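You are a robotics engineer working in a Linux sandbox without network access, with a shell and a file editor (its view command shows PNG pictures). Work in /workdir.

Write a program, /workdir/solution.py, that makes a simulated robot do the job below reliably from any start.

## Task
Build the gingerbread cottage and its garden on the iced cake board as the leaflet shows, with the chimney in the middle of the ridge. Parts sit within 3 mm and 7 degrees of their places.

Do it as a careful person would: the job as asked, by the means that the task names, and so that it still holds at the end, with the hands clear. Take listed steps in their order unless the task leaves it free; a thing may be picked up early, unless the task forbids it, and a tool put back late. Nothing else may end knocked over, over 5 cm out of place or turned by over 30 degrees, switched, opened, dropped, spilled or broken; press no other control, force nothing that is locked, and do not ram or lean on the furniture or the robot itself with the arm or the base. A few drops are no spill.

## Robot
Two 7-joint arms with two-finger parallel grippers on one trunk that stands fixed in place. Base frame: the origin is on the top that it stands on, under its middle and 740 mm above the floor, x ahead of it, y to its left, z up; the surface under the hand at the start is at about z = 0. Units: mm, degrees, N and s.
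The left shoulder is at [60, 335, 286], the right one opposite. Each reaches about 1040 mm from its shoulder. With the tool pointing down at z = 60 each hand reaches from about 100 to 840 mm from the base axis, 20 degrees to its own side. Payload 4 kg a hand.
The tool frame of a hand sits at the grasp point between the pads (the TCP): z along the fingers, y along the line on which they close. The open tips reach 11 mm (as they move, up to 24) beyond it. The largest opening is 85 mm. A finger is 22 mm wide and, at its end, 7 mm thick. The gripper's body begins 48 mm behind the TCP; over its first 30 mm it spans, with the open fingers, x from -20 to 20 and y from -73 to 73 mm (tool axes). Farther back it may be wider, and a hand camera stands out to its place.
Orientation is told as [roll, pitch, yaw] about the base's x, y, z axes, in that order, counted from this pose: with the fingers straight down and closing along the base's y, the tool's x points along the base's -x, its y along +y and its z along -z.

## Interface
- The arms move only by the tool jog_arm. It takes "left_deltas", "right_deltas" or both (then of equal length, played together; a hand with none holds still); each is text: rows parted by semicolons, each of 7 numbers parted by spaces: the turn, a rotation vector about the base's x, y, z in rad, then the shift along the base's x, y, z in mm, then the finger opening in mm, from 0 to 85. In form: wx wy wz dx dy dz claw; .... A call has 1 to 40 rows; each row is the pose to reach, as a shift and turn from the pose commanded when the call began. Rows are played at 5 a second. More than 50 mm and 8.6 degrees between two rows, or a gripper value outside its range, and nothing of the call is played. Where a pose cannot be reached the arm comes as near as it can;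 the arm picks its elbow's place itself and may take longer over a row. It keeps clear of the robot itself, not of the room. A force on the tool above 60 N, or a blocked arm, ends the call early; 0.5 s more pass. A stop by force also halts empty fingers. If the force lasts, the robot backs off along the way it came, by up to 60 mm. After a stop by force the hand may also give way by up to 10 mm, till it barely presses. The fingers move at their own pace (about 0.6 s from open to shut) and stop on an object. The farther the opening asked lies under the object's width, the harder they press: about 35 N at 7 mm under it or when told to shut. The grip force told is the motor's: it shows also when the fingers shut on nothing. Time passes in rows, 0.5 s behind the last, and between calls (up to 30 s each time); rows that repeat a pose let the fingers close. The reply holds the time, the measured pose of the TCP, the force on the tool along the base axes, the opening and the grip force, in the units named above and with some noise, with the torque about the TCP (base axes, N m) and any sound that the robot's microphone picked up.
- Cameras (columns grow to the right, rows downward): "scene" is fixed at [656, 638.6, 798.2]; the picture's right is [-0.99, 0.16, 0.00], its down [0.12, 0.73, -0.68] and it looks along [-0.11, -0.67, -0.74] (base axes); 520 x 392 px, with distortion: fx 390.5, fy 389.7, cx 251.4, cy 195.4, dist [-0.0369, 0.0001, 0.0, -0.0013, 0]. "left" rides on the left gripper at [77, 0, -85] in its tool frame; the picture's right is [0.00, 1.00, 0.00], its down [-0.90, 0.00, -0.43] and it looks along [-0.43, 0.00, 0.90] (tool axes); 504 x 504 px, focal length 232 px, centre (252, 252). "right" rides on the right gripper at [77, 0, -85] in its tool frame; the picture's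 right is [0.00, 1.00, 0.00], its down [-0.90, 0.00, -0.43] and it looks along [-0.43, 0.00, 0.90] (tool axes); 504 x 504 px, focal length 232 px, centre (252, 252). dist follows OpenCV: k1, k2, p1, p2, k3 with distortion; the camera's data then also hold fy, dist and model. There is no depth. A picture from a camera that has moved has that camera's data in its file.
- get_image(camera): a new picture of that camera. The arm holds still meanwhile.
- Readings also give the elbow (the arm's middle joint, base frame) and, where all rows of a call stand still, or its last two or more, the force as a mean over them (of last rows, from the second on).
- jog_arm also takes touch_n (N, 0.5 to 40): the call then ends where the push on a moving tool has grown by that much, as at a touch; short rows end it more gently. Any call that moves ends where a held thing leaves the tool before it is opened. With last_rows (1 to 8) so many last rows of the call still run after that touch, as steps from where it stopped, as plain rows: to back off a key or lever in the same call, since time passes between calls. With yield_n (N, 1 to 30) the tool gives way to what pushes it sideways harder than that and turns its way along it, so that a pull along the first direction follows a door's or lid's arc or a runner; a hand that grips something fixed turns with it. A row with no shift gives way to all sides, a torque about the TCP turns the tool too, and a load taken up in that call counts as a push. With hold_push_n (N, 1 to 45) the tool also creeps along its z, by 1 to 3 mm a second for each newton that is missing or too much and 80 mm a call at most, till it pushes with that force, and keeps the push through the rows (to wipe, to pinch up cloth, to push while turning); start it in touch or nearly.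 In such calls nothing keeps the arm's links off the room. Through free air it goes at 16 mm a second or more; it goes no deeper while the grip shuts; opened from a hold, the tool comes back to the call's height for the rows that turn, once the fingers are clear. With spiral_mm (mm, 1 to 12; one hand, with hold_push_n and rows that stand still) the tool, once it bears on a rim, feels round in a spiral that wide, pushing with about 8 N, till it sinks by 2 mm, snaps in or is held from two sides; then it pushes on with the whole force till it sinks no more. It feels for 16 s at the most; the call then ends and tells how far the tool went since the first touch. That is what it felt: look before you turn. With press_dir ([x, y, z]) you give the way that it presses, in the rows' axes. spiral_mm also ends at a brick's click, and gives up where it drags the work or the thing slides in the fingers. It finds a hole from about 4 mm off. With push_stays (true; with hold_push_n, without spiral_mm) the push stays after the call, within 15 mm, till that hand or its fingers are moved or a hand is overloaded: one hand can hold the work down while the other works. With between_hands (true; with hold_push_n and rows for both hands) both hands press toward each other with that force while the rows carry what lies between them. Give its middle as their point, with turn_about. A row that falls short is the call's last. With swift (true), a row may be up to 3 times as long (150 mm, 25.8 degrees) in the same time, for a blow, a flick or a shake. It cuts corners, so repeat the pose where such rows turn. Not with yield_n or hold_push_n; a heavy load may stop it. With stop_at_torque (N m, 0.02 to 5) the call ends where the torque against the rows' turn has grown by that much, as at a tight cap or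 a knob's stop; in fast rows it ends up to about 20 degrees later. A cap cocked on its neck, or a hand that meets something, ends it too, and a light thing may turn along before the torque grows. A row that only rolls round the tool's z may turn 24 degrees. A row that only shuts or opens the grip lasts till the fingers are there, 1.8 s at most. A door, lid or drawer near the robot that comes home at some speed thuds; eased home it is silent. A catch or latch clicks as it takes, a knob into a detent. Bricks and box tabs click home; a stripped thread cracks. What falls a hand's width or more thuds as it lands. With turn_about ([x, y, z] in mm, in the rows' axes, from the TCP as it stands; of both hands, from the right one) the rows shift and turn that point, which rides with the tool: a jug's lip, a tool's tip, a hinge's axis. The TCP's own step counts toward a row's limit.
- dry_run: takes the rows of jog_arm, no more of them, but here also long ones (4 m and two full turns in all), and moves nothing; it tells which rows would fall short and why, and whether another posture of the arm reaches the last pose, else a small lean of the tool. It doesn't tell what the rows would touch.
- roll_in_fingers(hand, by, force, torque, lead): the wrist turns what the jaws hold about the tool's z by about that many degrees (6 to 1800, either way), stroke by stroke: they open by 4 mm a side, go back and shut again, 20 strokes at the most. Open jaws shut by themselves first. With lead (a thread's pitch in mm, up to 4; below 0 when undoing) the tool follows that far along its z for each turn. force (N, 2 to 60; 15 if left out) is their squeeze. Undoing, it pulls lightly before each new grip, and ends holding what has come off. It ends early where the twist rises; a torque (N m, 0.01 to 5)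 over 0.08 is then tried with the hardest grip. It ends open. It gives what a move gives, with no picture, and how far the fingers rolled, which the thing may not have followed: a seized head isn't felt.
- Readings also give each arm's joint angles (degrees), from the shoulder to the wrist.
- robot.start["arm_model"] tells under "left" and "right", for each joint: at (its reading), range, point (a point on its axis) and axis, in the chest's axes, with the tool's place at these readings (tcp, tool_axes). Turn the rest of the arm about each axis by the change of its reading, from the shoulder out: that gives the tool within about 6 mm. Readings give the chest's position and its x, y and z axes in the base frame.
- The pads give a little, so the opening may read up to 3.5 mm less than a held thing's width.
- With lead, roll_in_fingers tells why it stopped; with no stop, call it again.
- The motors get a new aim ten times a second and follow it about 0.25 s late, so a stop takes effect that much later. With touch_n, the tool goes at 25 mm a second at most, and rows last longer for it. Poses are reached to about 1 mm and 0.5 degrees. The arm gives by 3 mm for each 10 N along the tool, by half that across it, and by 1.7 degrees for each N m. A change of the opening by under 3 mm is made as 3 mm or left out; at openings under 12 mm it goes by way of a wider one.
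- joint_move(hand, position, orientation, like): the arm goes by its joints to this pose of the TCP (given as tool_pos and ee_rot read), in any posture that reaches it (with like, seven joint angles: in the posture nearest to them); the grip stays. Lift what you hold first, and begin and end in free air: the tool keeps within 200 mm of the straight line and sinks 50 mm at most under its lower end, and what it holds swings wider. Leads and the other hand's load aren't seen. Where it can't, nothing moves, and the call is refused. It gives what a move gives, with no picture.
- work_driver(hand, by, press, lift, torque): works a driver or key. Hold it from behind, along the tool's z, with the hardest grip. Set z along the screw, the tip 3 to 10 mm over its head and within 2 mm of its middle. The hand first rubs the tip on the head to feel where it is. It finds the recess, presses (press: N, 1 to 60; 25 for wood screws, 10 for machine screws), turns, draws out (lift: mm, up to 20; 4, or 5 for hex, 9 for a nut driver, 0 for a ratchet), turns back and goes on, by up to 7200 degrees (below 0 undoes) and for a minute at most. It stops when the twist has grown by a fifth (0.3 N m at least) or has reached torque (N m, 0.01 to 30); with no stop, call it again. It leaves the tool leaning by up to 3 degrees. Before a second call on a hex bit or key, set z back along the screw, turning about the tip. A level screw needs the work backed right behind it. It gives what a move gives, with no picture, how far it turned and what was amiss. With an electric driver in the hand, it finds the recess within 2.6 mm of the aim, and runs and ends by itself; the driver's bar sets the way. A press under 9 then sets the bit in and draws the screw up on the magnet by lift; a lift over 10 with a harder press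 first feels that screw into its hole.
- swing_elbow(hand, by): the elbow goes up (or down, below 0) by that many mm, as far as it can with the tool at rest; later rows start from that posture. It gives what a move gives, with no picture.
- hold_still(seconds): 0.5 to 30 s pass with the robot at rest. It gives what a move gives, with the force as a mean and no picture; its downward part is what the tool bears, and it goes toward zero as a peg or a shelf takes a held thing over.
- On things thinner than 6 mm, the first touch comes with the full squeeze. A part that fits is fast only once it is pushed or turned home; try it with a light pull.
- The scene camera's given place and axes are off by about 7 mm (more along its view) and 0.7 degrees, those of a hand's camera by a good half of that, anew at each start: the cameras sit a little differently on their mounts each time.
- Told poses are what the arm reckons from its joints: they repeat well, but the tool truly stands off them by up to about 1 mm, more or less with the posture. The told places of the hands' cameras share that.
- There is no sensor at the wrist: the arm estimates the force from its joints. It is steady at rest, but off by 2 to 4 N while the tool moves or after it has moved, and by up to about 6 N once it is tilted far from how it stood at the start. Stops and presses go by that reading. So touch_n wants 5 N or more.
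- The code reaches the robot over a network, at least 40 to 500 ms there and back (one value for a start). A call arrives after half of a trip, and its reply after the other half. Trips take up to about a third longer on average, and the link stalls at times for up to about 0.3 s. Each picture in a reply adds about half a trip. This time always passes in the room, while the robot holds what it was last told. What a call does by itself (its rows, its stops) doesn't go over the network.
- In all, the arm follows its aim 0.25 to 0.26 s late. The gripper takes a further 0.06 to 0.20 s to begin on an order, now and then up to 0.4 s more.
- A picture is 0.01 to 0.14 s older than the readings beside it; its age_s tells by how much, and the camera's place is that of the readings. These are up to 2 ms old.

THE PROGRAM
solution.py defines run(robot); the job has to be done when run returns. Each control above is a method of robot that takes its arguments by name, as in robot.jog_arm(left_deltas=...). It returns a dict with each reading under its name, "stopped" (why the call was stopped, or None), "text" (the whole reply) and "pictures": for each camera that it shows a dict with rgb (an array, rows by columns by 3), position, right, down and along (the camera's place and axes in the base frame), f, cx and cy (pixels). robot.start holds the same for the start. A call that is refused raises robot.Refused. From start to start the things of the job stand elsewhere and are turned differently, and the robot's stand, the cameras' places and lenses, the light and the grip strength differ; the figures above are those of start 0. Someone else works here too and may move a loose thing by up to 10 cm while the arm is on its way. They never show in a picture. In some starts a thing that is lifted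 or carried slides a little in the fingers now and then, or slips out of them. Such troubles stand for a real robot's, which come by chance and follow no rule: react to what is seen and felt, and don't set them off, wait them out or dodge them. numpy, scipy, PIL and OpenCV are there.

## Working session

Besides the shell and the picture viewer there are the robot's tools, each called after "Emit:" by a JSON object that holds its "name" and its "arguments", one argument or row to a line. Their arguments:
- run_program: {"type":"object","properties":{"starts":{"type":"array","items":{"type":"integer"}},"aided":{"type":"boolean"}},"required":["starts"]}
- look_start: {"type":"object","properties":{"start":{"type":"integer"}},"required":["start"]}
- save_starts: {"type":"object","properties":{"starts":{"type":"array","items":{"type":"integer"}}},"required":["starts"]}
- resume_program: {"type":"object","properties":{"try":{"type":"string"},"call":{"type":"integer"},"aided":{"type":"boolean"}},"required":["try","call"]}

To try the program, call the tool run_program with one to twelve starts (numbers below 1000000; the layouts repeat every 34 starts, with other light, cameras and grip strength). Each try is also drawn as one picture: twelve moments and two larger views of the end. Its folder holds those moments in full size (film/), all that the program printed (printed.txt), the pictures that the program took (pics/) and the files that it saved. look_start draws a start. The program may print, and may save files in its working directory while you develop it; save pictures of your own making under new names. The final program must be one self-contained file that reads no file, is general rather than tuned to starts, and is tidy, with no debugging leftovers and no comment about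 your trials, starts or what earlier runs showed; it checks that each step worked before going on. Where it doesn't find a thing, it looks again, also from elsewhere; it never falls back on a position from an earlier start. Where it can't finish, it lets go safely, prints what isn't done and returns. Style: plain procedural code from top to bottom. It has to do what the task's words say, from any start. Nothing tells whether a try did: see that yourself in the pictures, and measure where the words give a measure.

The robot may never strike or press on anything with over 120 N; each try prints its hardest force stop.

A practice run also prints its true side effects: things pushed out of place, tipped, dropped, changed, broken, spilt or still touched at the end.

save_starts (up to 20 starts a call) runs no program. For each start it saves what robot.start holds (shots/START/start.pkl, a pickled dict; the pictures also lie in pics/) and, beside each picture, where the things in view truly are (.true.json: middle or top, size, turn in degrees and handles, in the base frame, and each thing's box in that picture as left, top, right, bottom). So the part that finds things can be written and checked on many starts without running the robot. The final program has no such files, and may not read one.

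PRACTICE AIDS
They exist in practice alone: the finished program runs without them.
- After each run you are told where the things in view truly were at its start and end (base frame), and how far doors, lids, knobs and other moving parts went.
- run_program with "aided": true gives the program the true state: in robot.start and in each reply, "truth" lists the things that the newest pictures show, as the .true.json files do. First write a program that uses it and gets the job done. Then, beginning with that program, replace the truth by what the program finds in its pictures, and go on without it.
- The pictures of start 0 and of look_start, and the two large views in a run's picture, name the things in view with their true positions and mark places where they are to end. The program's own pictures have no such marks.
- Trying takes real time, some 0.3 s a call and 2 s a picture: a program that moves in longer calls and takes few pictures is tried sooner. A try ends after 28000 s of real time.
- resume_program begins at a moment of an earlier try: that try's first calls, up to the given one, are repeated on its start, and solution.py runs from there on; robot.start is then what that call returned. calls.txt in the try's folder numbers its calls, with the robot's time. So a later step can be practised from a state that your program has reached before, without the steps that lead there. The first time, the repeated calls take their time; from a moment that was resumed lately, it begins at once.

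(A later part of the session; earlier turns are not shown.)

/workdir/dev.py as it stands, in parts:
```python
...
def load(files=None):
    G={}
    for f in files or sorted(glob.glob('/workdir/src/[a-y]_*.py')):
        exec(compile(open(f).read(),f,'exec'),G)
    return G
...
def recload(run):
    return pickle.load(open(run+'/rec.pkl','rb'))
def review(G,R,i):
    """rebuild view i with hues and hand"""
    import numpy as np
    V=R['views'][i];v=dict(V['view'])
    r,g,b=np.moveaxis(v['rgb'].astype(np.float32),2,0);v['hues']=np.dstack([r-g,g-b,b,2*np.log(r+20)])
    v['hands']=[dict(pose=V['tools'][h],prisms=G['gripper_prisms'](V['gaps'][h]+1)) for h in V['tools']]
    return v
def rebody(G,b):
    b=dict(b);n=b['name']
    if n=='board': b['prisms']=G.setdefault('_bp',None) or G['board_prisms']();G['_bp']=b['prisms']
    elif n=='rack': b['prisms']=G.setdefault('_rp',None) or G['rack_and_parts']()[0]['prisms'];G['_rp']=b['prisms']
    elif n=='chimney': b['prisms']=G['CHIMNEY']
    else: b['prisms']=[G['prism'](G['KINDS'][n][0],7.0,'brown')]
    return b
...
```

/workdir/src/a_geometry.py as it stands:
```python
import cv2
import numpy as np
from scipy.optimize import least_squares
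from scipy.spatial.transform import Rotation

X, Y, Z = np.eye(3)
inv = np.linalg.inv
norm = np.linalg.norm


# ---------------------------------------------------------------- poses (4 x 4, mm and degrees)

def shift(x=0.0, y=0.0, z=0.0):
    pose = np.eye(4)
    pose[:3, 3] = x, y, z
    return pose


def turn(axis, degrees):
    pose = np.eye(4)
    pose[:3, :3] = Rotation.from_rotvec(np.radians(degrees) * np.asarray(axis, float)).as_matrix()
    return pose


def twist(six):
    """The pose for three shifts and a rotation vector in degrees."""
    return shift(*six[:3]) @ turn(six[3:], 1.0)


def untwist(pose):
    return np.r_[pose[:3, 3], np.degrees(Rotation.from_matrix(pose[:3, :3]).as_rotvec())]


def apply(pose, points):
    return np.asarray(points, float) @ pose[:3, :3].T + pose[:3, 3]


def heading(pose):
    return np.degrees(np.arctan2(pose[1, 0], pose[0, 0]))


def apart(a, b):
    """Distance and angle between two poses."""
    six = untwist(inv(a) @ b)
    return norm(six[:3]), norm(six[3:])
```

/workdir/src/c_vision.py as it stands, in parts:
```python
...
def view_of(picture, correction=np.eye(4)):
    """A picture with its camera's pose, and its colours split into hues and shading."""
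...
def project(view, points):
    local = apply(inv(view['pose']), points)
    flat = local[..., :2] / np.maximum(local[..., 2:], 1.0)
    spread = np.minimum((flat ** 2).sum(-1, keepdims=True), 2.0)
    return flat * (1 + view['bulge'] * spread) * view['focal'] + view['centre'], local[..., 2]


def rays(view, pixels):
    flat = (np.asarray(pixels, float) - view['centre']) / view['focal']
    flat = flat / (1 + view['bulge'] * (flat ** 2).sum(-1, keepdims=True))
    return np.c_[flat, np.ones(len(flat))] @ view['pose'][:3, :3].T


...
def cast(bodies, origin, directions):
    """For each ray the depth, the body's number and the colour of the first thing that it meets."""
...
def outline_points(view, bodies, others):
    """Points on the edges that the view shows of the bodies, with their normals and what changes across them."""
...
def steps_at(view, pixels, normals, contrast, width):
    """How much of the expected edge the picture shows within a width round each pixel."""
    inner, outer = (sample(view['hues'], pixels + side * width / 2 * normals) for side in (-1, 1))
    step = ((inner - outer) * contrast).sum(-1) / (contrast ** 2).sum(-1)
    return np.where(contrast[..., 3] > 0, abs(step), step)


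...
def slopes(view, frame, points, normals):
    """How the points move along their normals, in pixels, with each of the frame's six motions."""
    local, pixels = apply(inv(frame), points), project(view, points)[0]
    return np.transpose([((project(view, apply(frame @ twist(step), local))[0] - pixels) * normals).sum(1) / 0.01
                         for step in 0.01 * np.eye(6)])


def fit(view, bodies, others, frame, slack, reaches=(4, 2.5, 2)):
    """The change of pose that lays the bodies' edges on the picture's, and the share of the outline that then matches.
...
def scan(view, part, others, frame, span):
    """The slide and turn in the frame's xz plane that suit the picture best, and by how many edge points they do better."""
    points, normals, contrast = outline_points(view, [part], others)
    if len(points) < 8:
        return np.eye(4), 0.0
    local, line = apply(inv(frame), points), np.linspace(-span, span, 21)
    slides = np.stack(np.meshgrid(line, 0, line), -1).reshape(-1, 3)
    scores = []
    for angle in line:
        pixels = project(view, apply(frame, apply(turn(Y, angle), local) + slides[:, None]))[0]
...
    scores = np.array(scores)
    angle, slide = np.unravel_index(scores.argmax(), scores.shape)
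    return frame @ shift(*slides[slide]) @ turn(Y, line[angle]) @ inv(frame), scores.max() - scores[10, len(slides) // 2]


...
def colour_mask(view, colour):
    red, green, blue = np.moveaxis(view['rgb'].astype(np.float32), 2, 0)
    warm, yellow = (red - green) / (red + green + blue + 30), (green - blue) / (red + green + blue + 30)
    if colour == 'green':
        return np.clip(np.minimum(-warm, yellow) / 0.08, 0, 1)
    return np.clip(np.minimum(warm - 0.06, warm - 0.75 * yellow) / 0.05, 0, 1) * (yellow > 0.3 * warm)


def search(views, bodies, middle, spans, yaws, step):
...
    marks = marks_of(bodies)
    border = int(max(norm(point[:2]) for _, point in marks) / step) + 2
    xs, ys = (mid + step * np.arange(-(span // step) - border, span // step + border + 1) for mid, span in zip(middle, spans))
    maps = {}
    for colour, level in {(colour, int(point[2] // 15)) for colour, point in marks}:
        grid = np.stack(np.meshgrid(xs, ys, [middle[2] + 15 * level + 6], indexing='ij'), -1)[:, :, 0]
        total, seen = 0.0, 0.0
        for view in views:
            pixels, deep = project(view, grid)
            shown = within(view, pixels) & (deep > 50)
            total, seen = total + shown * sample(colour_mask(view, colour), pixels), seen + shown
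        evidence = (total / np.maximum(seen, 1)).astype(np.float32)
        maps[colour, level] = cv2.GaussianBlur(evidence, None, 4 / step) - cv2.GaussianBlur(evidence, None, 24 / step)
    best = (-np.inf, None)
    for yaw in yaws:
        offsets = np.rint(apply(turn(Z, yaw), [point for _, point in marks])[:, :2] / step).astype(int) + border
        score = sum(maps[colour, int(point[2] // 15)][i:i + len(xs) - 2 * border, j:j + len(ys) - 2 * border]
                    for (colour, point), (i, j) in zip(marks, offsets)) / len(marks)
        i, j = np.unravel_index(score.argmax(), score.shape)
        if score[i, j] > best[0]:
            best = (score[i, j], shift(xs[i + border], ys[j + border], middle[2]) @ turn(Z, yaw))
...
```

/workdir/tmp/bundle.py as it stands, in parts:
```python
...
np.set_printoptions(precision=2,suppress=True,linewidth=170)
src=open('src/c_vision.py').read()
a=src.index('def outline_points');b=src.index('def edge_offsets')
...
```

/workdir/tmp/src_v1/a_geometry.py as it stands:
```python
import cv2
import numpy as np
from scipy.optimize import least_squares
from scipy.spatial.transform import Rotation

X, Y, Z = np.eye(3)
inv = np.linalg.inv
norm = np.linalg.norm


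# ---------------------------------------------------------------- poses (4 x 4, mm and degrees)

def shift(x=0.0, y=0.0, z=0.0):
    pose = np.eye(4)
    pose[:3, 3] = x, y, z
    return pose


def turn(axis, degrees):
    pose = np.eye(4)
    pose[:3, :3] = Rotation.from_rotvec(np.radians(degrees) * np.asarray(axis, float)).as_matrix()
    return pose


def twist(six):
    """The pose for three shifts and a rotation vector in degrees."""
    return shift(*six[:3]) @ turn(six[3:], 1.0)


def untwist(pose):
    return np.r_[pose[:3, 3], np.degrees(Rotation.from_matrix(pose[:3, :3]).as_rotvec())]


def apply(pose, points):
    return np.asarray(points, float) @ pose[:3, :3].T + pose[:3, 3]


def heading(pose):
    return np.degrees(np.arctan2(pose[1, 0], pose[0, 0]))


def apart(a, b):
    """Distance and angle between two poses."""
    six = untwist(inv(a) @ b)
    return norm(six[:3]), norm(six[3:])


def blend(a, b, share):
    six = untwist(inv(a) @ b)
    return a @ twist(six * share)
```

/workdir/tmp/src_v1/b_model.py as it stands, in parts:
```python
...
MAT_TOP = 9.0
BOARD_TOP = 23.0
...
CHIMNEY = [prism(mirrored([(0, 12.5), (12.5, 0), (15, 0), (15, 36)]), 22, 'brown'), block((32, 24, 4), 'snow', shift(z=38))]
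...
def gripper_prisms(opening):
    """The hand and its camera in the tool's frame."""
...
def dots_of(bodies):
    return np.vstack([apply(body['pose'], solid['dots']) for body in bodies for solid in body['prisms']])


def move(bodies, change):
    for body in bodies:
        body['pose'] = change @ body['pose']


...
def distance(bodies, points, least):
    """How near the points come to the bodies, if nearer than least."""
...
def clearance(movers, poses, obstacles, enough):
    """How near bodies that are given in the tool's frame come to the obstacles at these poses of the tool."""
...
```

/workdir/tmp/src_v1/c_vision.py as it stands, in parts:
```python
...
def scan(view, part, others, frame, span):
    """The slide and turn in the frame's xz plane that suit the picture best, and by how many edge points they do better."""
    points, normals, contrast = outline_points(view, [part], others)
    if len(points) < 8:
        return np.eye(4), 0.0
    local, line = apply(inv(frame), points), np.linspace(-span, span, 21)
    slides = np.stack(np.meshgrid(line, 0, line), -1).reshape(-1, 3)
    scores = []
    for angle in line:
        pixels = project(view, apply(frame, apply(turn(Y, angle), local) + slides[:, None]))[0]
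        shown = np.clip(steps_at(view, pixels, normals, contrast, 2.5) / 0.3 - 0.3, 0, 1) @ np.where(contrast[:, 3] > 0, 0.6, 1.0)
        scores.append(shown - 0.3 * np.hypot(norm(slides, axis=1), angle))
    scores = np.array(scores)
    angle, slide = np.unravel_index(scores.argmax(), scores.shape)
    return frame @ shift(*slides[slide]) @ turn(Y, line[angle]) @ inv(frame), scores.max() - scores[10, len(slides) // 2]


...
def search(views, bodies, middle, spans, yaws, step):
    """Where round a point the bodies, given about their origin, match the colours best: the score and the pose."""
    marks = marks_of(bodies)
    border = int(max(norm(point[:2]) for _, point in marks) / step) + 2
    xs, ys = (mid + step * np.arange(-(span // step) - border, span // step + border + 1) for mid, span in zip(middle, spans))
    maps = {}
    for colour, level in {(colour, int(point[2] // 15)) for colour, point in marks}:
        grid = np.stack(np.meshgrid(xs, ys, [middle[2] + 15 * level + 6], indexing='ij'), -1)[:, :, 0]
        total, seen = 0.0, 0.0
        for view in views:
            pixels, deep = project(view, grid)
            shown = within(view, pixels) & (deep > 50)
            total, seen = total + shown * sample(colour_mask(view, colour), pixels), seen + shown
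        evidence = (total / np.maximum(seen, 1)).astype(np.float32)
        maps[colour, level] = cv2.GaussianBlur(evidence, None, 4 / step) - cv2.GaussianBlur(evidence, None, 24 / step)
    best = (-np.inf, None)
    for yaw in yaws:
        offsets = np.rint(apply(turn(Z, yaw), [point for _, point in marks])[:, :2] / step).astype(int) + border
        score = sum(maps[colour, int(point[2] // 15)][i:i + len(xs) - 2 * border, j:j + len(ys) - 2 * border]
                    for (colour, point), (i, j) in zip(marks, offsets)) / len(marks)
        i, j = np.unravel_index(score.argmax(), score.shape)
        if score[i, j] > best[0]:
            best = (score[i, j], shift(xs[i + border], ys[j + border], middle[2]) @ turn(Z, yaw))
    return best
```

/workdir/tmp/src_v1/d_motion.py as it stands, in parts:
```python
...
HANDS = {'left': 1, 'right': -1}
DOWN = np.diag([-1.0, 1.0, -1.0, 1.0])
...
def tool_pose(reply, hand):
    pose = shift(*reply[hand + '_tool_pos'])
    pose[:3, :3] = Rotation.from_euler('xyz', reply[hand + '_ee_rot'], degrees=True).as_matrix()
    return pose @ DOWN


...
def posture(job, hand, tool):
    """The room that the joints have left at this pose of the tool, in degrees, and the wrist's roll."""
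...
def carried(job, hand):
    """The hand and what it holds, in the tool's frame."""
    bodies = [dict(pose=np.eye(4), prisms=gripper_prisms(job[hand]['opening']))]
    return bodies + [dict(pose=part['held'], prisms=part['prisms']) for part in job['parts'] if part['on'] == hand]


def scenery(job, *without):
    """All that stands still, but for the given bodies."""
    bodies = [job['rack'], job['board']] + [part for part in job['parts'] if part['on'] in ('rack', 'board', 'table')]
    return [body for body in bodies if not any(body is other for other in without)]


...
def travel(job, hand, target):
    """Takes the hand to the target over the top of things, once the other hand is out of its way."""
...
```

View /workdir/tmp/a.png

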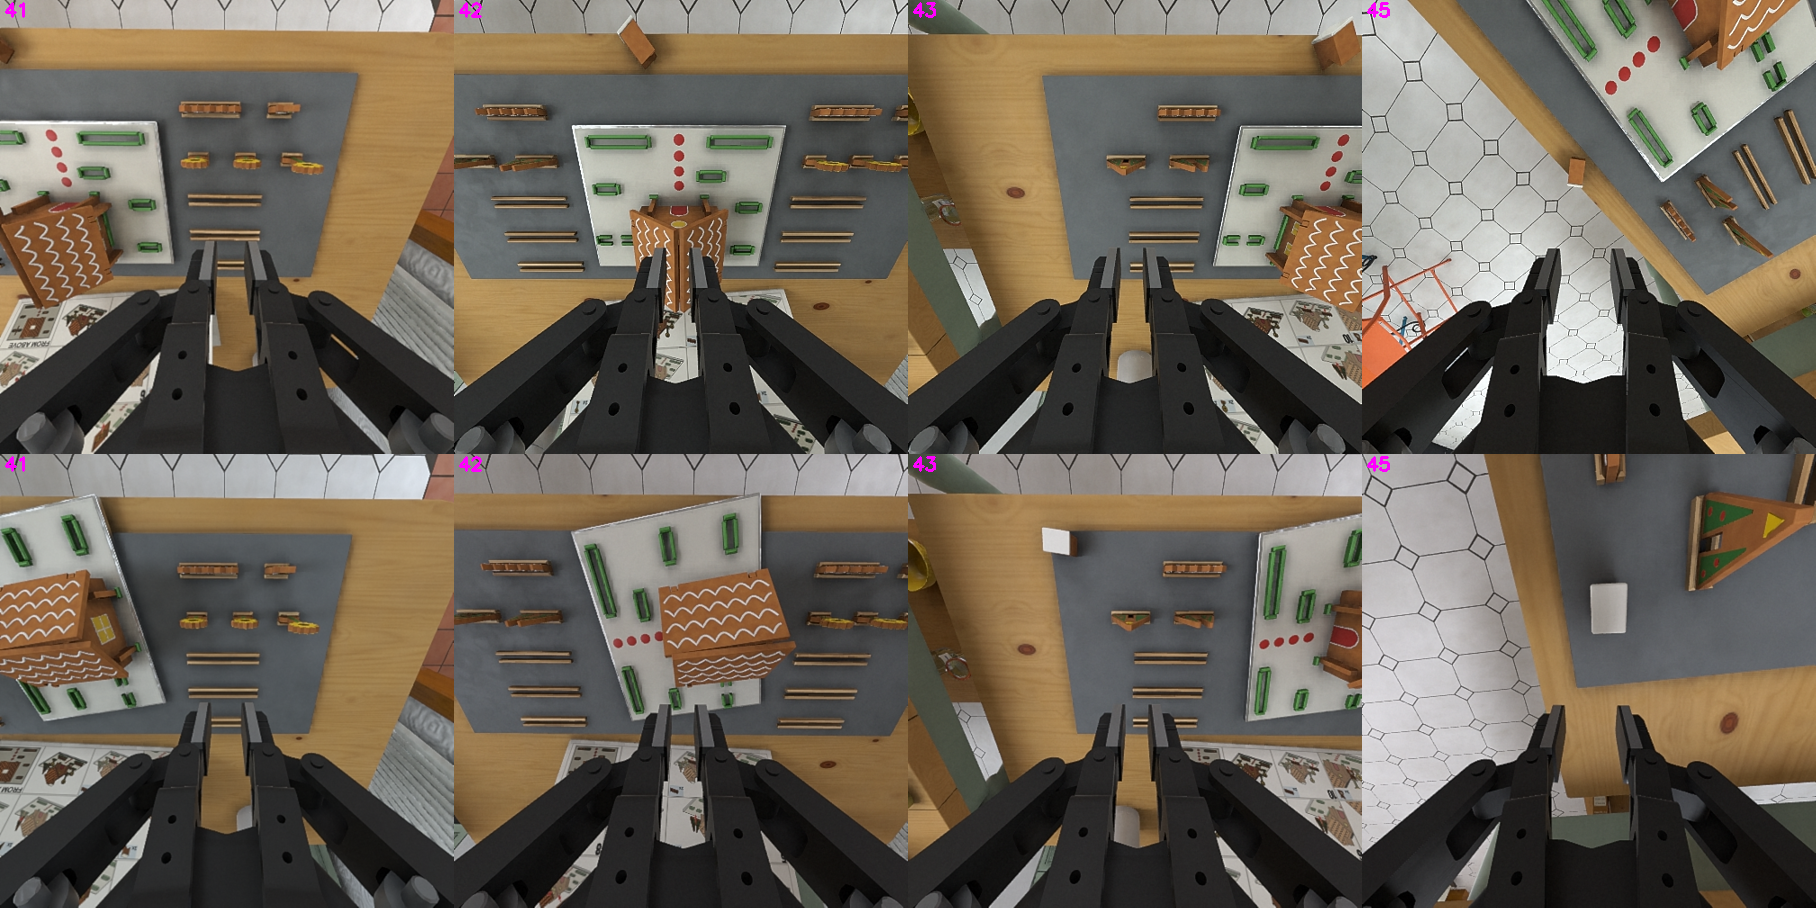

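```bash
cd /workdir && cp -r src tmp/src_v1 && python3 - <<'EOF'
s=open('src/c_vision.py').read()
s=s.replace("""        shown = np.clip(steps_at(view, pixels, normals, contrast, 2.5) / 0.3 - 0.3, 0, 1) @ np.where(contrast[:, 3] > 0, 0.6, 1.0)
        scores.append(shown - 0.3 * np.hypot(norm(slides, axis=1), angle))""",
"""        shown = np.clip(steps_at(view, pixels, normals, contrast, 2.5) / 0.3 - 0.3, 0, 1) @ np.where(contrast[:, 3] > 0, 0.6, 1.7)
        scores.append(shown - np.hypot(norm(slides * (0.35, 0, 0.15), axis=1), 0.45 * angle))""")
open('src/c_vision.py','w').write(s)
s=open('src/a_geometry.py').read()
s=s[:s.index('def blend')].rstrip()+'\n'
open('src/a_geometry.py','w').write(s)
EOF
cat > src/e_find.py <<'EOF'


# ---------------------------------------------------------------- finding things

def look(job, camera):
    """A new view. The pose of the camera's hand, and of what it holds, is taken from it."""
    picture = job['robot'].get_image(camera=camera)['pictures'][camera]
    view = view_of(picture, job[camera]['correction'] if camera in HANDS else np.eye(4))
    if camera in HANDS:
        job[camera]['aim'] = view['told'] @ inv(job[camera]['mount'])
    for hand in HANDS:
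        view['hands'].append(dict(pose=job[hand]['aim'], prisms=gripper_prisms(job['reply'][hand + '_finger_gap'] + 1)))
        for part in held_by(job, hand):
            part['pose'] = job[hand]['aim'] @ part['held']
    return view


def all_but(job, bodies):
    return [body for body in [job['rack'], job['board']] + job['parts'] if not any(body is other for other in bodies)]


def group(job, base):
    """The board or the rack with the parts that stand in it."""
    return [job[base]] + [part for part in job['parts'] if part['on'] == base]


def level(job, base):
    """Takes out the small tilt and lift that fits leave in the board or the rack."""
    pose = job[base]['pose']
    flat = shift(pose[0, 3], pose[1, 3], BOARD_TOP if base == 'board' else MAT_TOP) @ turn(Z, heading(pose))
    move(group(job, base), flat @ inv(pose))


def seek(job, base, views, span=None):
    """The change of pose that brings the board or the rack to where its colours show, anywhere or within a span."""
    last = job[base]['pose']
    bodies = [dict(body, pose=inv(last) @ body['pose']) for body in group(job, base)]
    if span:
        yaws = heading(last) + np.arange(-span // 4, span // 4 + 1)
        return search(views, bodies, last[:3, 3], (span, span), yaws, 2) @ inv(last)
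    return search(views, bodies, (475, 0, last[2, 3]), (325, 500), range(0, 360, 2), 4) @ inv(last)


def locate(job, base, view, slack=(3, 3, 0.8, 0.25, 0.25, 1)):
    """Fits the board or the rack to a hand's view, also if it has been moved, and tells whether it is there."""
    level(job, base)
    bodies = group(job, base)
    others = all_but(job, bodies)
    change, match = fit(view, bodies, others, job[base]['pose'], slack, (5, 3, 2, 2))
    if match < 0.65:
        jump = seek(job, base, [view], 120)
        elsewhere = [dict(body, pose=jump @ body['pose']) for body in bodies]
        rest, better = fit(view, elsewhere, others, elsewhere[0]['pose'], slack, (7, 5, 3, 2, 2))
        if better > match + 0.1:
            change, match = rest @ jump, better
    if match > 0.47:
        move(bodies, change)
    return match > 0.47


def calibrate(job, hand):
    """Finds how the camera sits on the hand, from views of the board with the hand turned four ways."""
    side, loose, sightings = HANDS[hand], (6, 6, 4, 1, 1, 2), []
    for x, y, yaw in [(30, 80, 55), (-50, 70, 140), (0, 0, 220), (-20, 20, 295)] * 4:
        middle = job['board']['pose'][:2, 3]
        travel(job, hand, shift(middle[0] + x, middle[1] + side * y, 150) @ turn(Z, side * yaw) @ DOWN)
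        view = look(job, hand)
        if not locate(job, 'board', view, loose):
            move(group(job, 'board'), seek(job, 'board', [view, look(job, 'scene')]))
            continue
        sightings = sightings[-3:] + [(view['told'], inv(view['pose']) @ job['board']['pose'], tool_pose(job['reply'], hand))]
        level(job, 'board')

        def misses(values):
            board = job['board']['pose'] @ shift(*values[6:8]) @ turn(Z, values[8])
            errors = [untwist(inv(board) @ told @ twist(values[:6]) @ seen) * (1, 1, 1, 1.5, 1.5, 3) for told, seen, _ in sightings]
            return np.r_[np.ravel(errors), values[:6] * (0.08, 0.08, 0.08, 0.6, 0.6, 0.6)]

        best = least_squares(misses, np.zeros(9))
        if len(sightings) == 4 and abs(best.fun).max() < 1.8:
            job[hand]['correction'] = twist(best.x[:6])
            job[hand]['mount'][:3, 3] = np.mean([(inv(tool) @ told)[:3, 3] for told, _, tool in sightings], axis=0)
            move(group(job, 'board'), shift(*apply(job['board']['pose'], np.r_[best.x[6:8], 0]) - job['board']['pose'][:3, 3]))
            return
    raise RuntimeError('the cake board could not be seen steadily')


def middle_of(part):
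    """The pose of a part's middle."""
    dots = dots_of([dict(part, pose=np.eye(4))])
    return part['pose'] @ shift(*(dots.min(0) + dots.max(0)) / 2)


def refit(job, part, view, frame, slack, span=10):
    """Fits one part by itself, also if it has slid in the frame's xz plane, and tells whether it is there."""
    others = all_but(job, [part])
    change, match = fit(view, [part], others, frame, slack, (6, 4, 2.5, 2))
    jump, gain = scan(view, dict(part, pose=change @ part['pose']), others, change @ frame, span)
    if gain > 4:
        jump = jump @ change
        rest, better = fit(view, [dict(part, pose=jump @ part['pose'])], others, jump @ frame, np.maximum(slack, (1.5, 0, 1.5, 0, 1.5, 0)))
        if better > match - 0.05:
            change, match = rest @ jump, better
    if match > 0.45:
        move([part], change)
    return match > 0.45


def vantages(job, hand, part, tool):
    """Free places round a pose of the tool, in the order of how well the camera shows from them how the part stands."""
    arm, ranked = job[hand], []
    for x, y, z in np.stack(np.meshgrid((0, 45, -45), (40, -40, 80, -80), (0, 45)), -1).reshape(-1, 3):
        spot = shift(*apply(turn(Z, heading(tool)), (x, y, z))) @ tool
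        if posture(job, hand, spot)[0] < 2 or clearance(carried(job, hand), [spot], scenery(job), 22) < 21:
            continue
        view = dict(arm['lens'], pose=spot @ arm['mount'] @ arm['correction'], hands=[dict(carried(job, hand)[0], pose=spot)])
        points, normals, contrast = outline_points(view, [part], all_but(job, [part]))
        rows = slopes(view, middle_of(part), points, normals) * np.where(contrast[:, 3:] > 0, 0.3, 1.0)
        doubt = np.sqrt(np.diag(inv(rows.T @ rows + np.eye(6) / 9)))
        ranked.append((doubt @ (1.5, 1, 1, 0.5, 1, 0.7) + norm((x, y, z)) / 400, spot))
    return [spot for _, spot in sorted(ranked, key=lambda entry: entry[0])] or [shift(z=45) @ tool]


def resting_poses(job, spot):
    """The poses in which the chimney can stand or lie with its middle over a spot."""
    on_mat = distance([dict(job['rack'], prisms=job['rack']['prisms'][:1])], np.array([[spot[0], spot[1], MAT_TOP / 2]]), 1) == 0
    return [shift(spot[0], spot[1], on_mat * MAT_TOP + height) @ turn(Z, yaw) @ rest @ shift(z=-20)
            for rest, height, turns in ((np.eye(4), 20, 180), (turn(Y, 88.4), 15.6, 360), (turn(X, 88.4), 11.6, 360))
            for yaw in range(0, turns, 12)]


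def spot_chimney(job, view):
    """Looks on the free table and mat for colours of the chimney and tells whether it is there."""
    chimney, eye = job['chimney'], view['pose'][:3, 3]
    others = all_but(job, [chimney])
    rows, columns = view['rgb'].shape[:2]
    grid = np.stack(np.meshgrid(np.arange(1, columns, 3), np.arange(1, rows, 3)), -1)
    colours = cast(others + view['hands'], eye, rays(view, grid.reshape(-1, 2)))[2].reshape(grid.shape[:2])
    free = cv2.erode(np.isin(colours, ('wood', 'mat')).astype(np.uint8), np.ones((3, 3)))
    free = cv2.resize(free, (columns, rows), interpolation=cv2.INTER_NEAREST)
    blue = view['hues'][..., 2]
    grey = np.median(blue[1::3, 1::3][colours == 'mat']) if (colours == 'mat').any() else 110.0
    brown, snow = colour_mask(view, 'brown'), np.clip((blue / grey - 1.2) / 0.3, 0, 1)
    odd = cv2.morphologyEx(free * (np.maximum(brown, snow) > 0.5), cv2.MORPH_OPEN, np.ones((5, 5)))
    evidence = np.dstack([2 * brown - 1, np.where(free, 2 * snow - 1, -2 * brown)]).astype(np.float32)
    found = []
    for stats, pixel in list(zip(*cv2.connectedComponentsWithStats(odd)[2:]))[1:]:
        ray = rays(view, [pixel])[0]
        depth = (25 - eye[2]) / ray[2]
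        scale = view['focal'][0] / depth
        if not 150 < stats[4] / scale ** 2 < 5000:
            continue
        spot = eye + depth * ray
        for slip in (20, 5):
            pose, share = overlay_best(view, evidence, resting_poses(job, spot), scale, slip)
            spot = apply(pose, (0, 0, 20))
        trial = dict(chimney, pose=pose)
        change, match = fit(view, [trial], others, shift(*spot), (3, 3, 1, 0.7, 0.7, 6), (4, 3, 2, 2))
        if share > 0.35 and match > 0.5:
            found.append((share + match, change @ pose))
    if found:
        chimney.update(pose=max(found, key=lambda entry: entry[0])[1], on='table')
    return bool(found)


def overlay_best(view, evidence, poses, scale, slip):
    """Of the chimney's poses, each shifted by up to slip, the one that covers its colours best, and how well."""
    spot, eye = apply(poses[0], (0, 0, 20)), view['pose'][:3, 3]
    half, margin = int(45 * scale), int(slip * scale) + 1
    middle = np.rint(project(view, spot)[0])
    window = cv2.merge([cv2.getRectSubPix(layer, (2 * (half + margin) + 1,) * 2, tuple(middle)) for layer in cv2.split(evidence)])
    pixels = middle + np.stack(np.meshgrid(*[np.arange(-half, half + 1)] * 2), -1)
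    directions, best = rays(view, pixels.reshape(-1, 2)), (-np.inf, poses[0], 0.0)
    for pose in poses:
        colours = cast([dict(pose=pose, prisms=CHIMNEY)], eye, directions)[2].reshape(pixels.shape[:2])
        pattern = np.dstack([colours == 'brown', colours == 'snow']).astype(np.float32)
        _, score, _, corner = cv2.minMaxLoc(cv2.matchTemplate(window, pattern, cv2.TM_CCORR))
        if score > best[0]:
            height = apply(pose, (0, 0, 20))[2] - eye[2]
            a, b = (ray * height / ray[2] for ray in rays(view, [middle, middle + corner - margin]))
            best = (score, shift(*(b - a)) @ pose, score / max(pattern.sum(), 1))
    return best[1:]


def survey(job):
    """Looks over the table from one place after another till the chimney shows."""
    for x, y in ((190, 280), (190, 0), (20, 280), (190, -280), (20, -280), (20, 0), (130, 480), (130, -480),
                 (230, 140), (230, -140), (80, 140), (80, -140)):
        hand = 'left' if y >= 0 else 'right'
        spot = shift(*apply(job['rack']['pose'], (x, y, 230)))
        tools = [spot @ turn(Z, heading(job['rack']['pose']) + HANDS[hand] * yaw) @ DOWN for yaw in (180, 135, 90)]
        tools = [tool for tool in tools if posture(job, hand, tool)[0] > 2]
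        if tools and travel(job, hand, tools[0]):
            view = look(job, hand)
            locate(job, 'board', view)
            if locate(job, 'rack', view) and spot_chimney(job, view):
                return
    raise RuntimeError('the chimney could not be found')
EOF
python3 - <<'EOF'
s=open('/workdir/src/c_vision.py').read()
s=s.replace('"""Where round a point the bodies, given about their origin, match the colours best: the score and the pose."""','"""The pose round a point at which the bodies, given about their origin, match the colours best."""')
s=s.replace("""@ turn(Z, yaw))
    return best
""","""@ turn(Z, yaw))
    return best[1]
""")
open('/workdir/src/c_vision.py','w').write(s)
EOF
cat > tmp/t_chim.py <<'EOF'
import sys;sys.path.insert(0,'/workdir')
from dev import *;from show import montage
G=load();globals().update(G);np.set_printoptions(precision=1,suppress=True,linewidth=200)
ims=[]
for run in sys.argv[1:]:
    R=recload(run);ids=[i for i,V in enumerate(R['views']) if not any(b['name']=='chimney' for b in V['bodies'])]
    k=ids[-1]
    for i in (9,k-3,k-2,k-1,k+1):
        V=R['views'][i]
        if V['cam']=='scene': continue
        v=review(G,R,i);B=[rebody(G,b) for b in V['bodies'] if b['name']!='chimney']
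        ch=dict(kind='chimney',pose=shift(z=-500),prisms=CHIMNEY,on='lost')
        job=dict(rack=B[0],board=B[1],parts=B[2:]+[ch],chimney=ch)
        locate(job,'rack',v);t0=time.time();ok=spot_chimney(job,v)
        T=[t for t in V['truth'] if 'chim' in t['name']]
        if ok:
            P=ch['pose'];up=P[2,2]>.7
            print(run[-7:],i,apply(P,(0,0,20)),'tilt %.0f yaw %.0f'%(np.degrees(np.arccos(P[2,2])),heading(P) if up else np.degrees(np.arctan2(P[1,2],P[0,2]))),'|',T and (T[0]['centre'],T[0]['yaw'],T[0]['tilt']),'%.1fs'%(time.time()-t0))
        else:
            px=T and project(v,np.array(T[0]['centre']))[0]
            print(run[-7:],i,'none',px,'%.1fs'%(time.time()-t0))
EOF
python3 tmp/t_chim.py runs/013_start0 runs/013_start3 runs/013_start4 runs/013_start5 runs/013_start7 runs/013_start10
```

```text
_start0 9 [674.4 322.3  29. ] tilt 0 yaw 104 | ([674.0, 322.0, 29.0], -75.0, 0) 2.0s
_start0 41 none [-233.3   78.9] 3.6s
_start0 42 [673.2 322.   28.9] tilt 0 yaw 104 | ([674.0, 322.0, 29.0], -75.0, 0) 0.8s
_start0 43 [673.4 322.3  28.9] tilt 0 yaw 105 | ([674.0, 322.0, 29.0], -75.0, 0) 1.8s
_start0 45 [673.8 322.   28.7] tilt 0 yaw 105 | ([674.0, 322.0, 29.0], -75.0, 0) 1.2s
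_start3 9 none [190.8 333.7] 1.3s
_start3 41 [ 662.9 -583.1   15.7] tilt 88 yaw -130 | ([564.0, 339.0, 29.0], 51.0, 0) 2.9s
_start3 42 none [-44.3 165.7] 1.7s
_start3 43 [563.1 339.5  29. ] tilt 0 yaw 51 | ([564.0, 339.0, 29.0], 51.0, 0) 2.9s
_start3 45 [562.7 339.1  28.9] tilt 0 yaw 51 | ([564.0, 339.0, 29.0], 51.0, 0) 4.3s
_start4 9 none [162.9 343.2] 1.6s
_start4 41 none [-291.   132.2] 4.2s
_start4 42 none [-92.9 127. ] 5.5s
_start4 43 [645.2 541.8  28.8] tilt 0 yaw 63 | ([646.0, 542.0, 29.0], 63.0, 0) 5.1s
_start4 45 [645.5 542.4  28.8] tilt 0 yaw 63 | ([646.0, 542.0, 29.0], 63.0, 0) 5.4s
_start5 9 none [151.4 336.5] 1.0s
_start5 41 none [-316.    97.4] 1.5s
_start5 42 none [-91.6  98. ] 0.9s
_start5 43 [660.9 393.9  28.8] tilt 0 yaw 83 | ([662.0, 393.0, 29.0], 83.0, 0) 2.9s
_start5 45 [642.8 337.8  28.8] tilt 0 yaw 85 | ([644.0, 337.0, 29.0], 86.0, 0) 1.6s
_start7 9 [704.9  84.1  15.6] tilt 88 yaw 40 | ([704.0, 84.0, 16.0], 40.0, 88) 1.0s
_start7 41 none [-19.5  40.9] 2.1s
_start7 42 [704.8  83.7  15.6] tilt 88 yaw 40 | ([704.0, 84.0, 16.0], 40.0, 88) 1.3s
_start7 43 [704.3  85.   15.5] tilt 89 yaw 39 | ([704.0, 84.0, 16.0], 40.0, 88) 1.6s
_start7 45 [704.6  83.7  15.6] tilt 88 yaw 39 | ([704.0, 84.0, 16.0], 40.0, 88) 0.6s
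start10 9 [674.9  91.7  29. ] tilt 0 yaw 58 | ([676.0, 91.0, 29.0], -122.0, 0) 1.5s
start10 41 none [-17.6  97.5] 5.7s
start10 42 [675.5  91.2  29. ] tilt 0 yaw 58 | ([676.0, 91.0, 29.0], -122.0, 0) 2.6s
start10 43 [675.7  91.7  28.7] tilt 0 yaw 59 | ([676.0, 91.0, 29.0], -122.0, 0) 4.3s
start10 45 [675.8  90.8  28.8] tilt 0 yaw 58 | ([676.0, 91.0, 29.0], -122.0, 0) 1.3s
```

```bash
cd /workdir && ls && ls src && wc -l src/* && cat build.sh && cat src/a_geometry.py src/b_model.py
```

```text
brief.py
build.sh
camlib.py
check.py
dev.py
head.py
lib_truth.py
pics
runs
shots
show.py
solution.py
src
start0
tmp
a_geometry.py
b_model.py
c_vision.py
d_motion.py
e_find.py
f_plan.py
g_task.py
z_dev.py
   45 src/a_geometry.py
  177 src/b_model.py
  221 src/c_vision.py
  131 src/d_motion.py
  198 src/e_find.py
   87 src/f_plan.py
  155 src/g_task.py
   82 src/z_dev.py
 1096 total
#!/bin/sh
cd /workdir
if [ "$1" = final ]; then cat src/[a-y]_*.py > solution.py; else cat src/[a-z]_*.py > solution.py; fi
python3 -m py_compile solution.py && wc -l solution.py; rm -rf __pycache__
import cv2
import numpy as np
from scipy.optimize import least_squares
from scipy.spatial.transform import Rotation

X, Y, Z = np.eye(3)
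inv = np.linalg.inv
norm = np.linalg.norm


# ---------------------------------------------------------------- poses (4 x 4, mm and degrees)

def shift(x=0.0, y=0.0, z=0.0):
    pose = np.eye(4)
    pose[:3, 3] = x, y, z
    return pose


def turn(axis, degrees):
    pose = np.eye(4)
    pose[:3, :3] = Rotation.from_rotvec(np.radians(degrees) * np.asarray(axis, float)).as_matrix()
    return pose


def twist(six):
    """The pose for three shifts and a rotation vector in degrees."""
    return shift(*six[:3]) @ turn(six[3:], 1.0)


def untwist(pose):
    return np.r_[pose[:3, 3], np.degrees(Rotation.from_matrix(pose[:3, :3]).as_rotvec())]


def apply(pose, points):
    return np.asarray(points, float) @ pose[:3, :3].T + pose[:3, 3]


def heading(pose):
    return np.degrees(np.arctan2(pose[1, 0], pose[0, 0]))


def apart(a, b):
    """Distance and angle between two poses."""
    six = untwist(inv(a) @ b)
    return norm(six[:3]), norm(six[3:])


# ---------------------------------------------------------------- the kit
# A body is a pose and a list of prisms. A prism is an outline in x and z, with a thickness along y.
# A part's origin is the middle of its foot. On the board, x runs along the fences and the path leads to -y.
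# In the rack, x leads from the gables to the fences.

THICK = 7.0
MAT_TOP = 9.0
BOARD_TOP = 23.0
HOUSE = shift(0, 45)
FLAT = turn(X, -90)
QUARTER = turn(Z, 90)
HALF = turn(Z, 180)


def prism(outline, thick, colour, at=np.eye(4)):
    outline = np.array(outline, float)
    near, far = (np.insert(outline, 1, y, axis=1) for y in (-thick / 2, thick / 2))
    starts = np.vstack([near, far, near])
    ends = np.vstack([np.roll(near, -1, 0), np.roll(far, -1, 0), far])
    dots = np.vstack([np.linspace(a, b, int(min(norm(b - a) / 6, 25)) + 1, False) for a, b in zip(starts, ends)])
    return dict(outline=outline, half=thick / 2, colour=colour, at=at, low=near.min(0), high=far.max(0),
                starts=apply(at, starts), ends=apply(at, ends), dots=apply(at, dots))


def block(size, colour, at=np.eye(4)):
    x, z = size[0] / 2, size[2] / 2
    return prism([(-x, -z), (x, -z), (x, z), (-x, z)], size[1], colour, at)


def mirrored(right_half):
    return right_half + [(-x, z) for x, z in reversed(right_half) if x != 0]


def disc(radius):
    return [(radius * np.cos(a), radius * np.sin(a)) for a in np.radians(np.arange(0, 360, 22.5))]


def sunflower(middle):
    petals = [(r * np.sin(a), middle - r * np.cos(a))
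              for a, r in zip(np.radians(np.arange(30, 181, 15)), [18.3, 15.2] * 6)]
    return mirrored([(15, 0), (15, 12), (5, 19), (5, middle - 15)] + [(round(x, 2), z) for x, z in petals])


def ribs(at, spans, colour, height):
    """Ribs along both faces of a part, over the given spans."""
    return [block((b - a, 5, height), colour, at @ shift((a + b) / 2, side * 6.7, height / 2))
            for a, b in spans for side in (-1, 1)]


def socket(at, foot, spans):
    """The piped ribs round a part's foot."""
    ends = [block((5, 14, 6), 'green', at @ shift(side * (foot / 2 + 3.25), 0, 3)) for side in (-1, 1)]
    return ribs(at, spans, 'green', 6) + ends


GABLE = mirrored([(33.6, 0), (35.6, 4), (35.6, 30), (44.4, 30), (44.4, 4), (46.4, 0), (61, 0), (61, 53),
                  (66, 58), (61, 63), (56, 58), (0, 114)])

# For each kind: its outline, the length of its foot, how high the fingertips take it, and its places in the rack.
KINDS = {
    'wall': (mirrored([(60, 0), (60, 58), (50.4, 58), (48.4, 54), (48.4, 29), (39.6, 29), (39.6, 54), (37.6, 58)]),
             120, 36, [(130, -245), (130, 245)]),
    'door gable': (GABLE, 122, 86, [(0, -245)]),
    'window gable': (GABLE, 122, 86, [(0, 245)]),
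    'roof slab': (mirrored([(39.4, 0), (39.4, 9), (48.6, 9), (48.6, 0), (62, 0), (62, 88)]),
                  124, 70, [(65, -245), (65, 245)]),
    'lower tree half': (mirrored([(29, 0), (29, 10), (9.5, 66), (6.4, 66), (4.4, 62), (4.4, 33)]), 58, 42, [(195, 215)]),
    'upper tree half': (mirrored([(4.4, 34), (4.4, 4), (6.4, 0), (29, 0), (29, 10), (3, 86)]), 58, 69, [(195, 310)]),
    'tall sunflower': (sunflower(75), 30, 70, [(195, -345)]),
    'short sunflower': (sunflower(46), 30, 41, [(195, -275), (195, -205)]),
    'cat': (mirrored([(15, 0), (16.7, 10), (14, 24), (9.3, 31.5), (13, 37.5), (13, 53), (6, 47)]), 33, 29, [(260, -320)]),
    'fence': (mirrored([(40, 0), (40, 25), (32, 32), (24, 25), (16, 32), (8, 25), (0, 32)]),
              80, 14, [(260, -225), (260, 225)]),
}
CHIMNEY = [prism(mirrored([(0, 12.5), (12.5, 0), (15, 0), (15, 36)]), 22, 'brown'), block((32, 24, 4), 'snow', shift(z=38))]


def on_roof(side, lean=45.0):
    """A slab with its notches on the pegs of one side, leaning from the upright towards the ridge."""
    pegs = HOUSE @ turn(Z, side * 90) @ shift(0, -56, 58) @ turn(X, -45)
    return pegs @ shift(z=THICK * np.sin(np.radians(45 - lean))) @ turn(X, 45 - lean) @ shift(0, -THICK / 2, -9)


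# The leaflet's steps in their order: what goes where on the board.
STEPS = [
    ('wall', HOUSE @ shift(-40) @ QUARTER), ('wall', HOUSE @ shift(40) @ QUARTER),
    ('door gable', HOUSE @ shift(0, -44)), ('window gable', HOUSE @ shift(0, 44)),
    ('roof slab', on_roof(-1)), ('roof slab', on_roof(1)),
    ('chimney', HOUSE @ shift(z=111.4)),
    ('lower tree half', shift(108, 60)), ('upper tree half', shift(108, 60) @ QUARTER),
    ('tall sunflower', shift(-112, 80)), ('short sunflower', shift(-112, 0)), ('short sunflower', shift(112, -30)),
    ('cat', shift(-48, -50)),
    ('fence', shift(-85, -98)), ('fence', shift(85, -98)),
]


def board_prisms():
    prisms = [block((300, 240, 14), 'icing', shift(z=-7))]
    prisms += [prism(disc(7.8), 0.1, 'red', shift(0, y) @ FLAT) for y in (-35, -57, -79, -101)]
    for kind, place in STEPS:
        if kind == 'wall':
            prisms += socket(place, 120, [(-32, 32)])
        elif kind == 'lower tree half':
            prisms += socket(place, 58, [(-29, -8), (8, 29)])
        elif kind in ('tall sunflower', 'short sunflower', 'cat', 'fence'):
            foot = KINDS[kind][1]
            prisms += socket(place, foot, [(-foot / 2, foot / 2)])
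    return prisms


def rack_and_parts():
    """The grey mat with its rails, the table and the leaflet, and the flat parts as they stand between the rails."""
    prisms = [block((350, 860, MAT_TOP), 'mat', shift(135, 0, -MAT_TOP / 2)),
              block((900, 1500, 30), 'wood', shift(-105, 0, -MAT_TOP - 15)),
              prism([(-115, 65), (-225, 265), (-300, 265), (-300, 65)], 700, 'paper')]
    parts = []
    for kind, (outline, foot, _, places) in KINDS.items():
        for x, y in places:
            home = shift(x, y) @ QUARTER
            prisms += ribs(home, [(-foot / 2, foot / 2)], 'rail', 8)
            parts.append(dict(kind=kind, home=home, pose=home, prisms=[prism(outline, THICK, 'brown')], on='rack'))
    return dict(pose=np.eye(4), prisms=prisms), parts


def gripper_prisms(opening):
    """The hand and its camera in the tool's frame."""
    y, tip = opening / 2, 23.5 - 12.5 * (opening / 85) ** 3
    finger = [(y, tip), (y + 7.5, tip), (y + 15, tip - 20), (y + 19, tip - 38), (y, tip - 38)]
    links = [(y, tip - 38), (y + 21, tip - 38), (y + 30, tip - 52), (max(66, y + 30), -62), (66, -78), (0, -78), (0, -48)]
    prisms = [prism(outline, thick, 'dark', turn(Z, angle))
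              for outline, thick in ((finger, 23), (links, 40)) for angle in (-90, 90)]
    return prisms + [prism(disc(45), 270, 'dark', shift(z=-213) @ FLAT), block((60, 60, 40), 'lens', shift(75, 0, -95))]


def dots_of(bodies):
    return np.vstack([apply(body['pose'], solid['dots']) for body in bodies for solid in body['prisms']])


def move(bodies, change):
    for body in bodies:
        body['pose'] = change @ body['pose']


def inside(outline, points):
    a, b = outline, np.roll(outline, -1, 0)
    x, z = points[:, :1], points[:, 1:]
    crossing = a[:, 0] + (z - a[:, 1]) * (b[:, 0] - a[:, 0]) / (b[:, 1] - a[:, 1] + 1e-12)
    return (((a[:, 1] > z) != (b[:, 1] > z)) & (x < crossing)).sum(1) % 2 == 1


def distance(bodies, points, least):
    """How near the points come to the bodies, if nearer than least."""
    for body in bodies:
        for solid in body['prisms']:
            pose = body['pose'] @ solid['at']
            local = (points - pose[:3, 3]) @ pose[:3, :3]
            local = local[((local > solid['low'] - least) & (local < solid['high'] + least)).all(1)]
            if len(local):
                side = np.roll(solid['outline'], -1, 0) - solid['outline']
                offset = local[:, None, ::2] - solid['outline']
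                share = np.clip((offset * side).sum(2) / (side ** 2).sum(1), 0, 1)
                flat = norm(offset - share[..., None] * side, axis=2).min(1) * ~inside(solid['outline'], local[:, ::2])
                least = min(least, np.hypot(flat, np.maximum(abs(local[:, 1]) - solid['half'], 0)).min())
    return least


def clearance(movers, poses, obstacles, enough):
    """How near bodies that are given in the tool's frame come to the obstacles at these poses of the tool."""
    own, foreign = dots_of(movers), dots_of(obstacles)
    for pose in poses:
        enough = distance(obstacles, apply(pose, own), enough)
        enough = distance(movers, apply(inv(pose), foreign[norm(foreign - pose[:3, 3], axis=1) < 380]), enough)
        if enough == 0:
            break
    return enough
```

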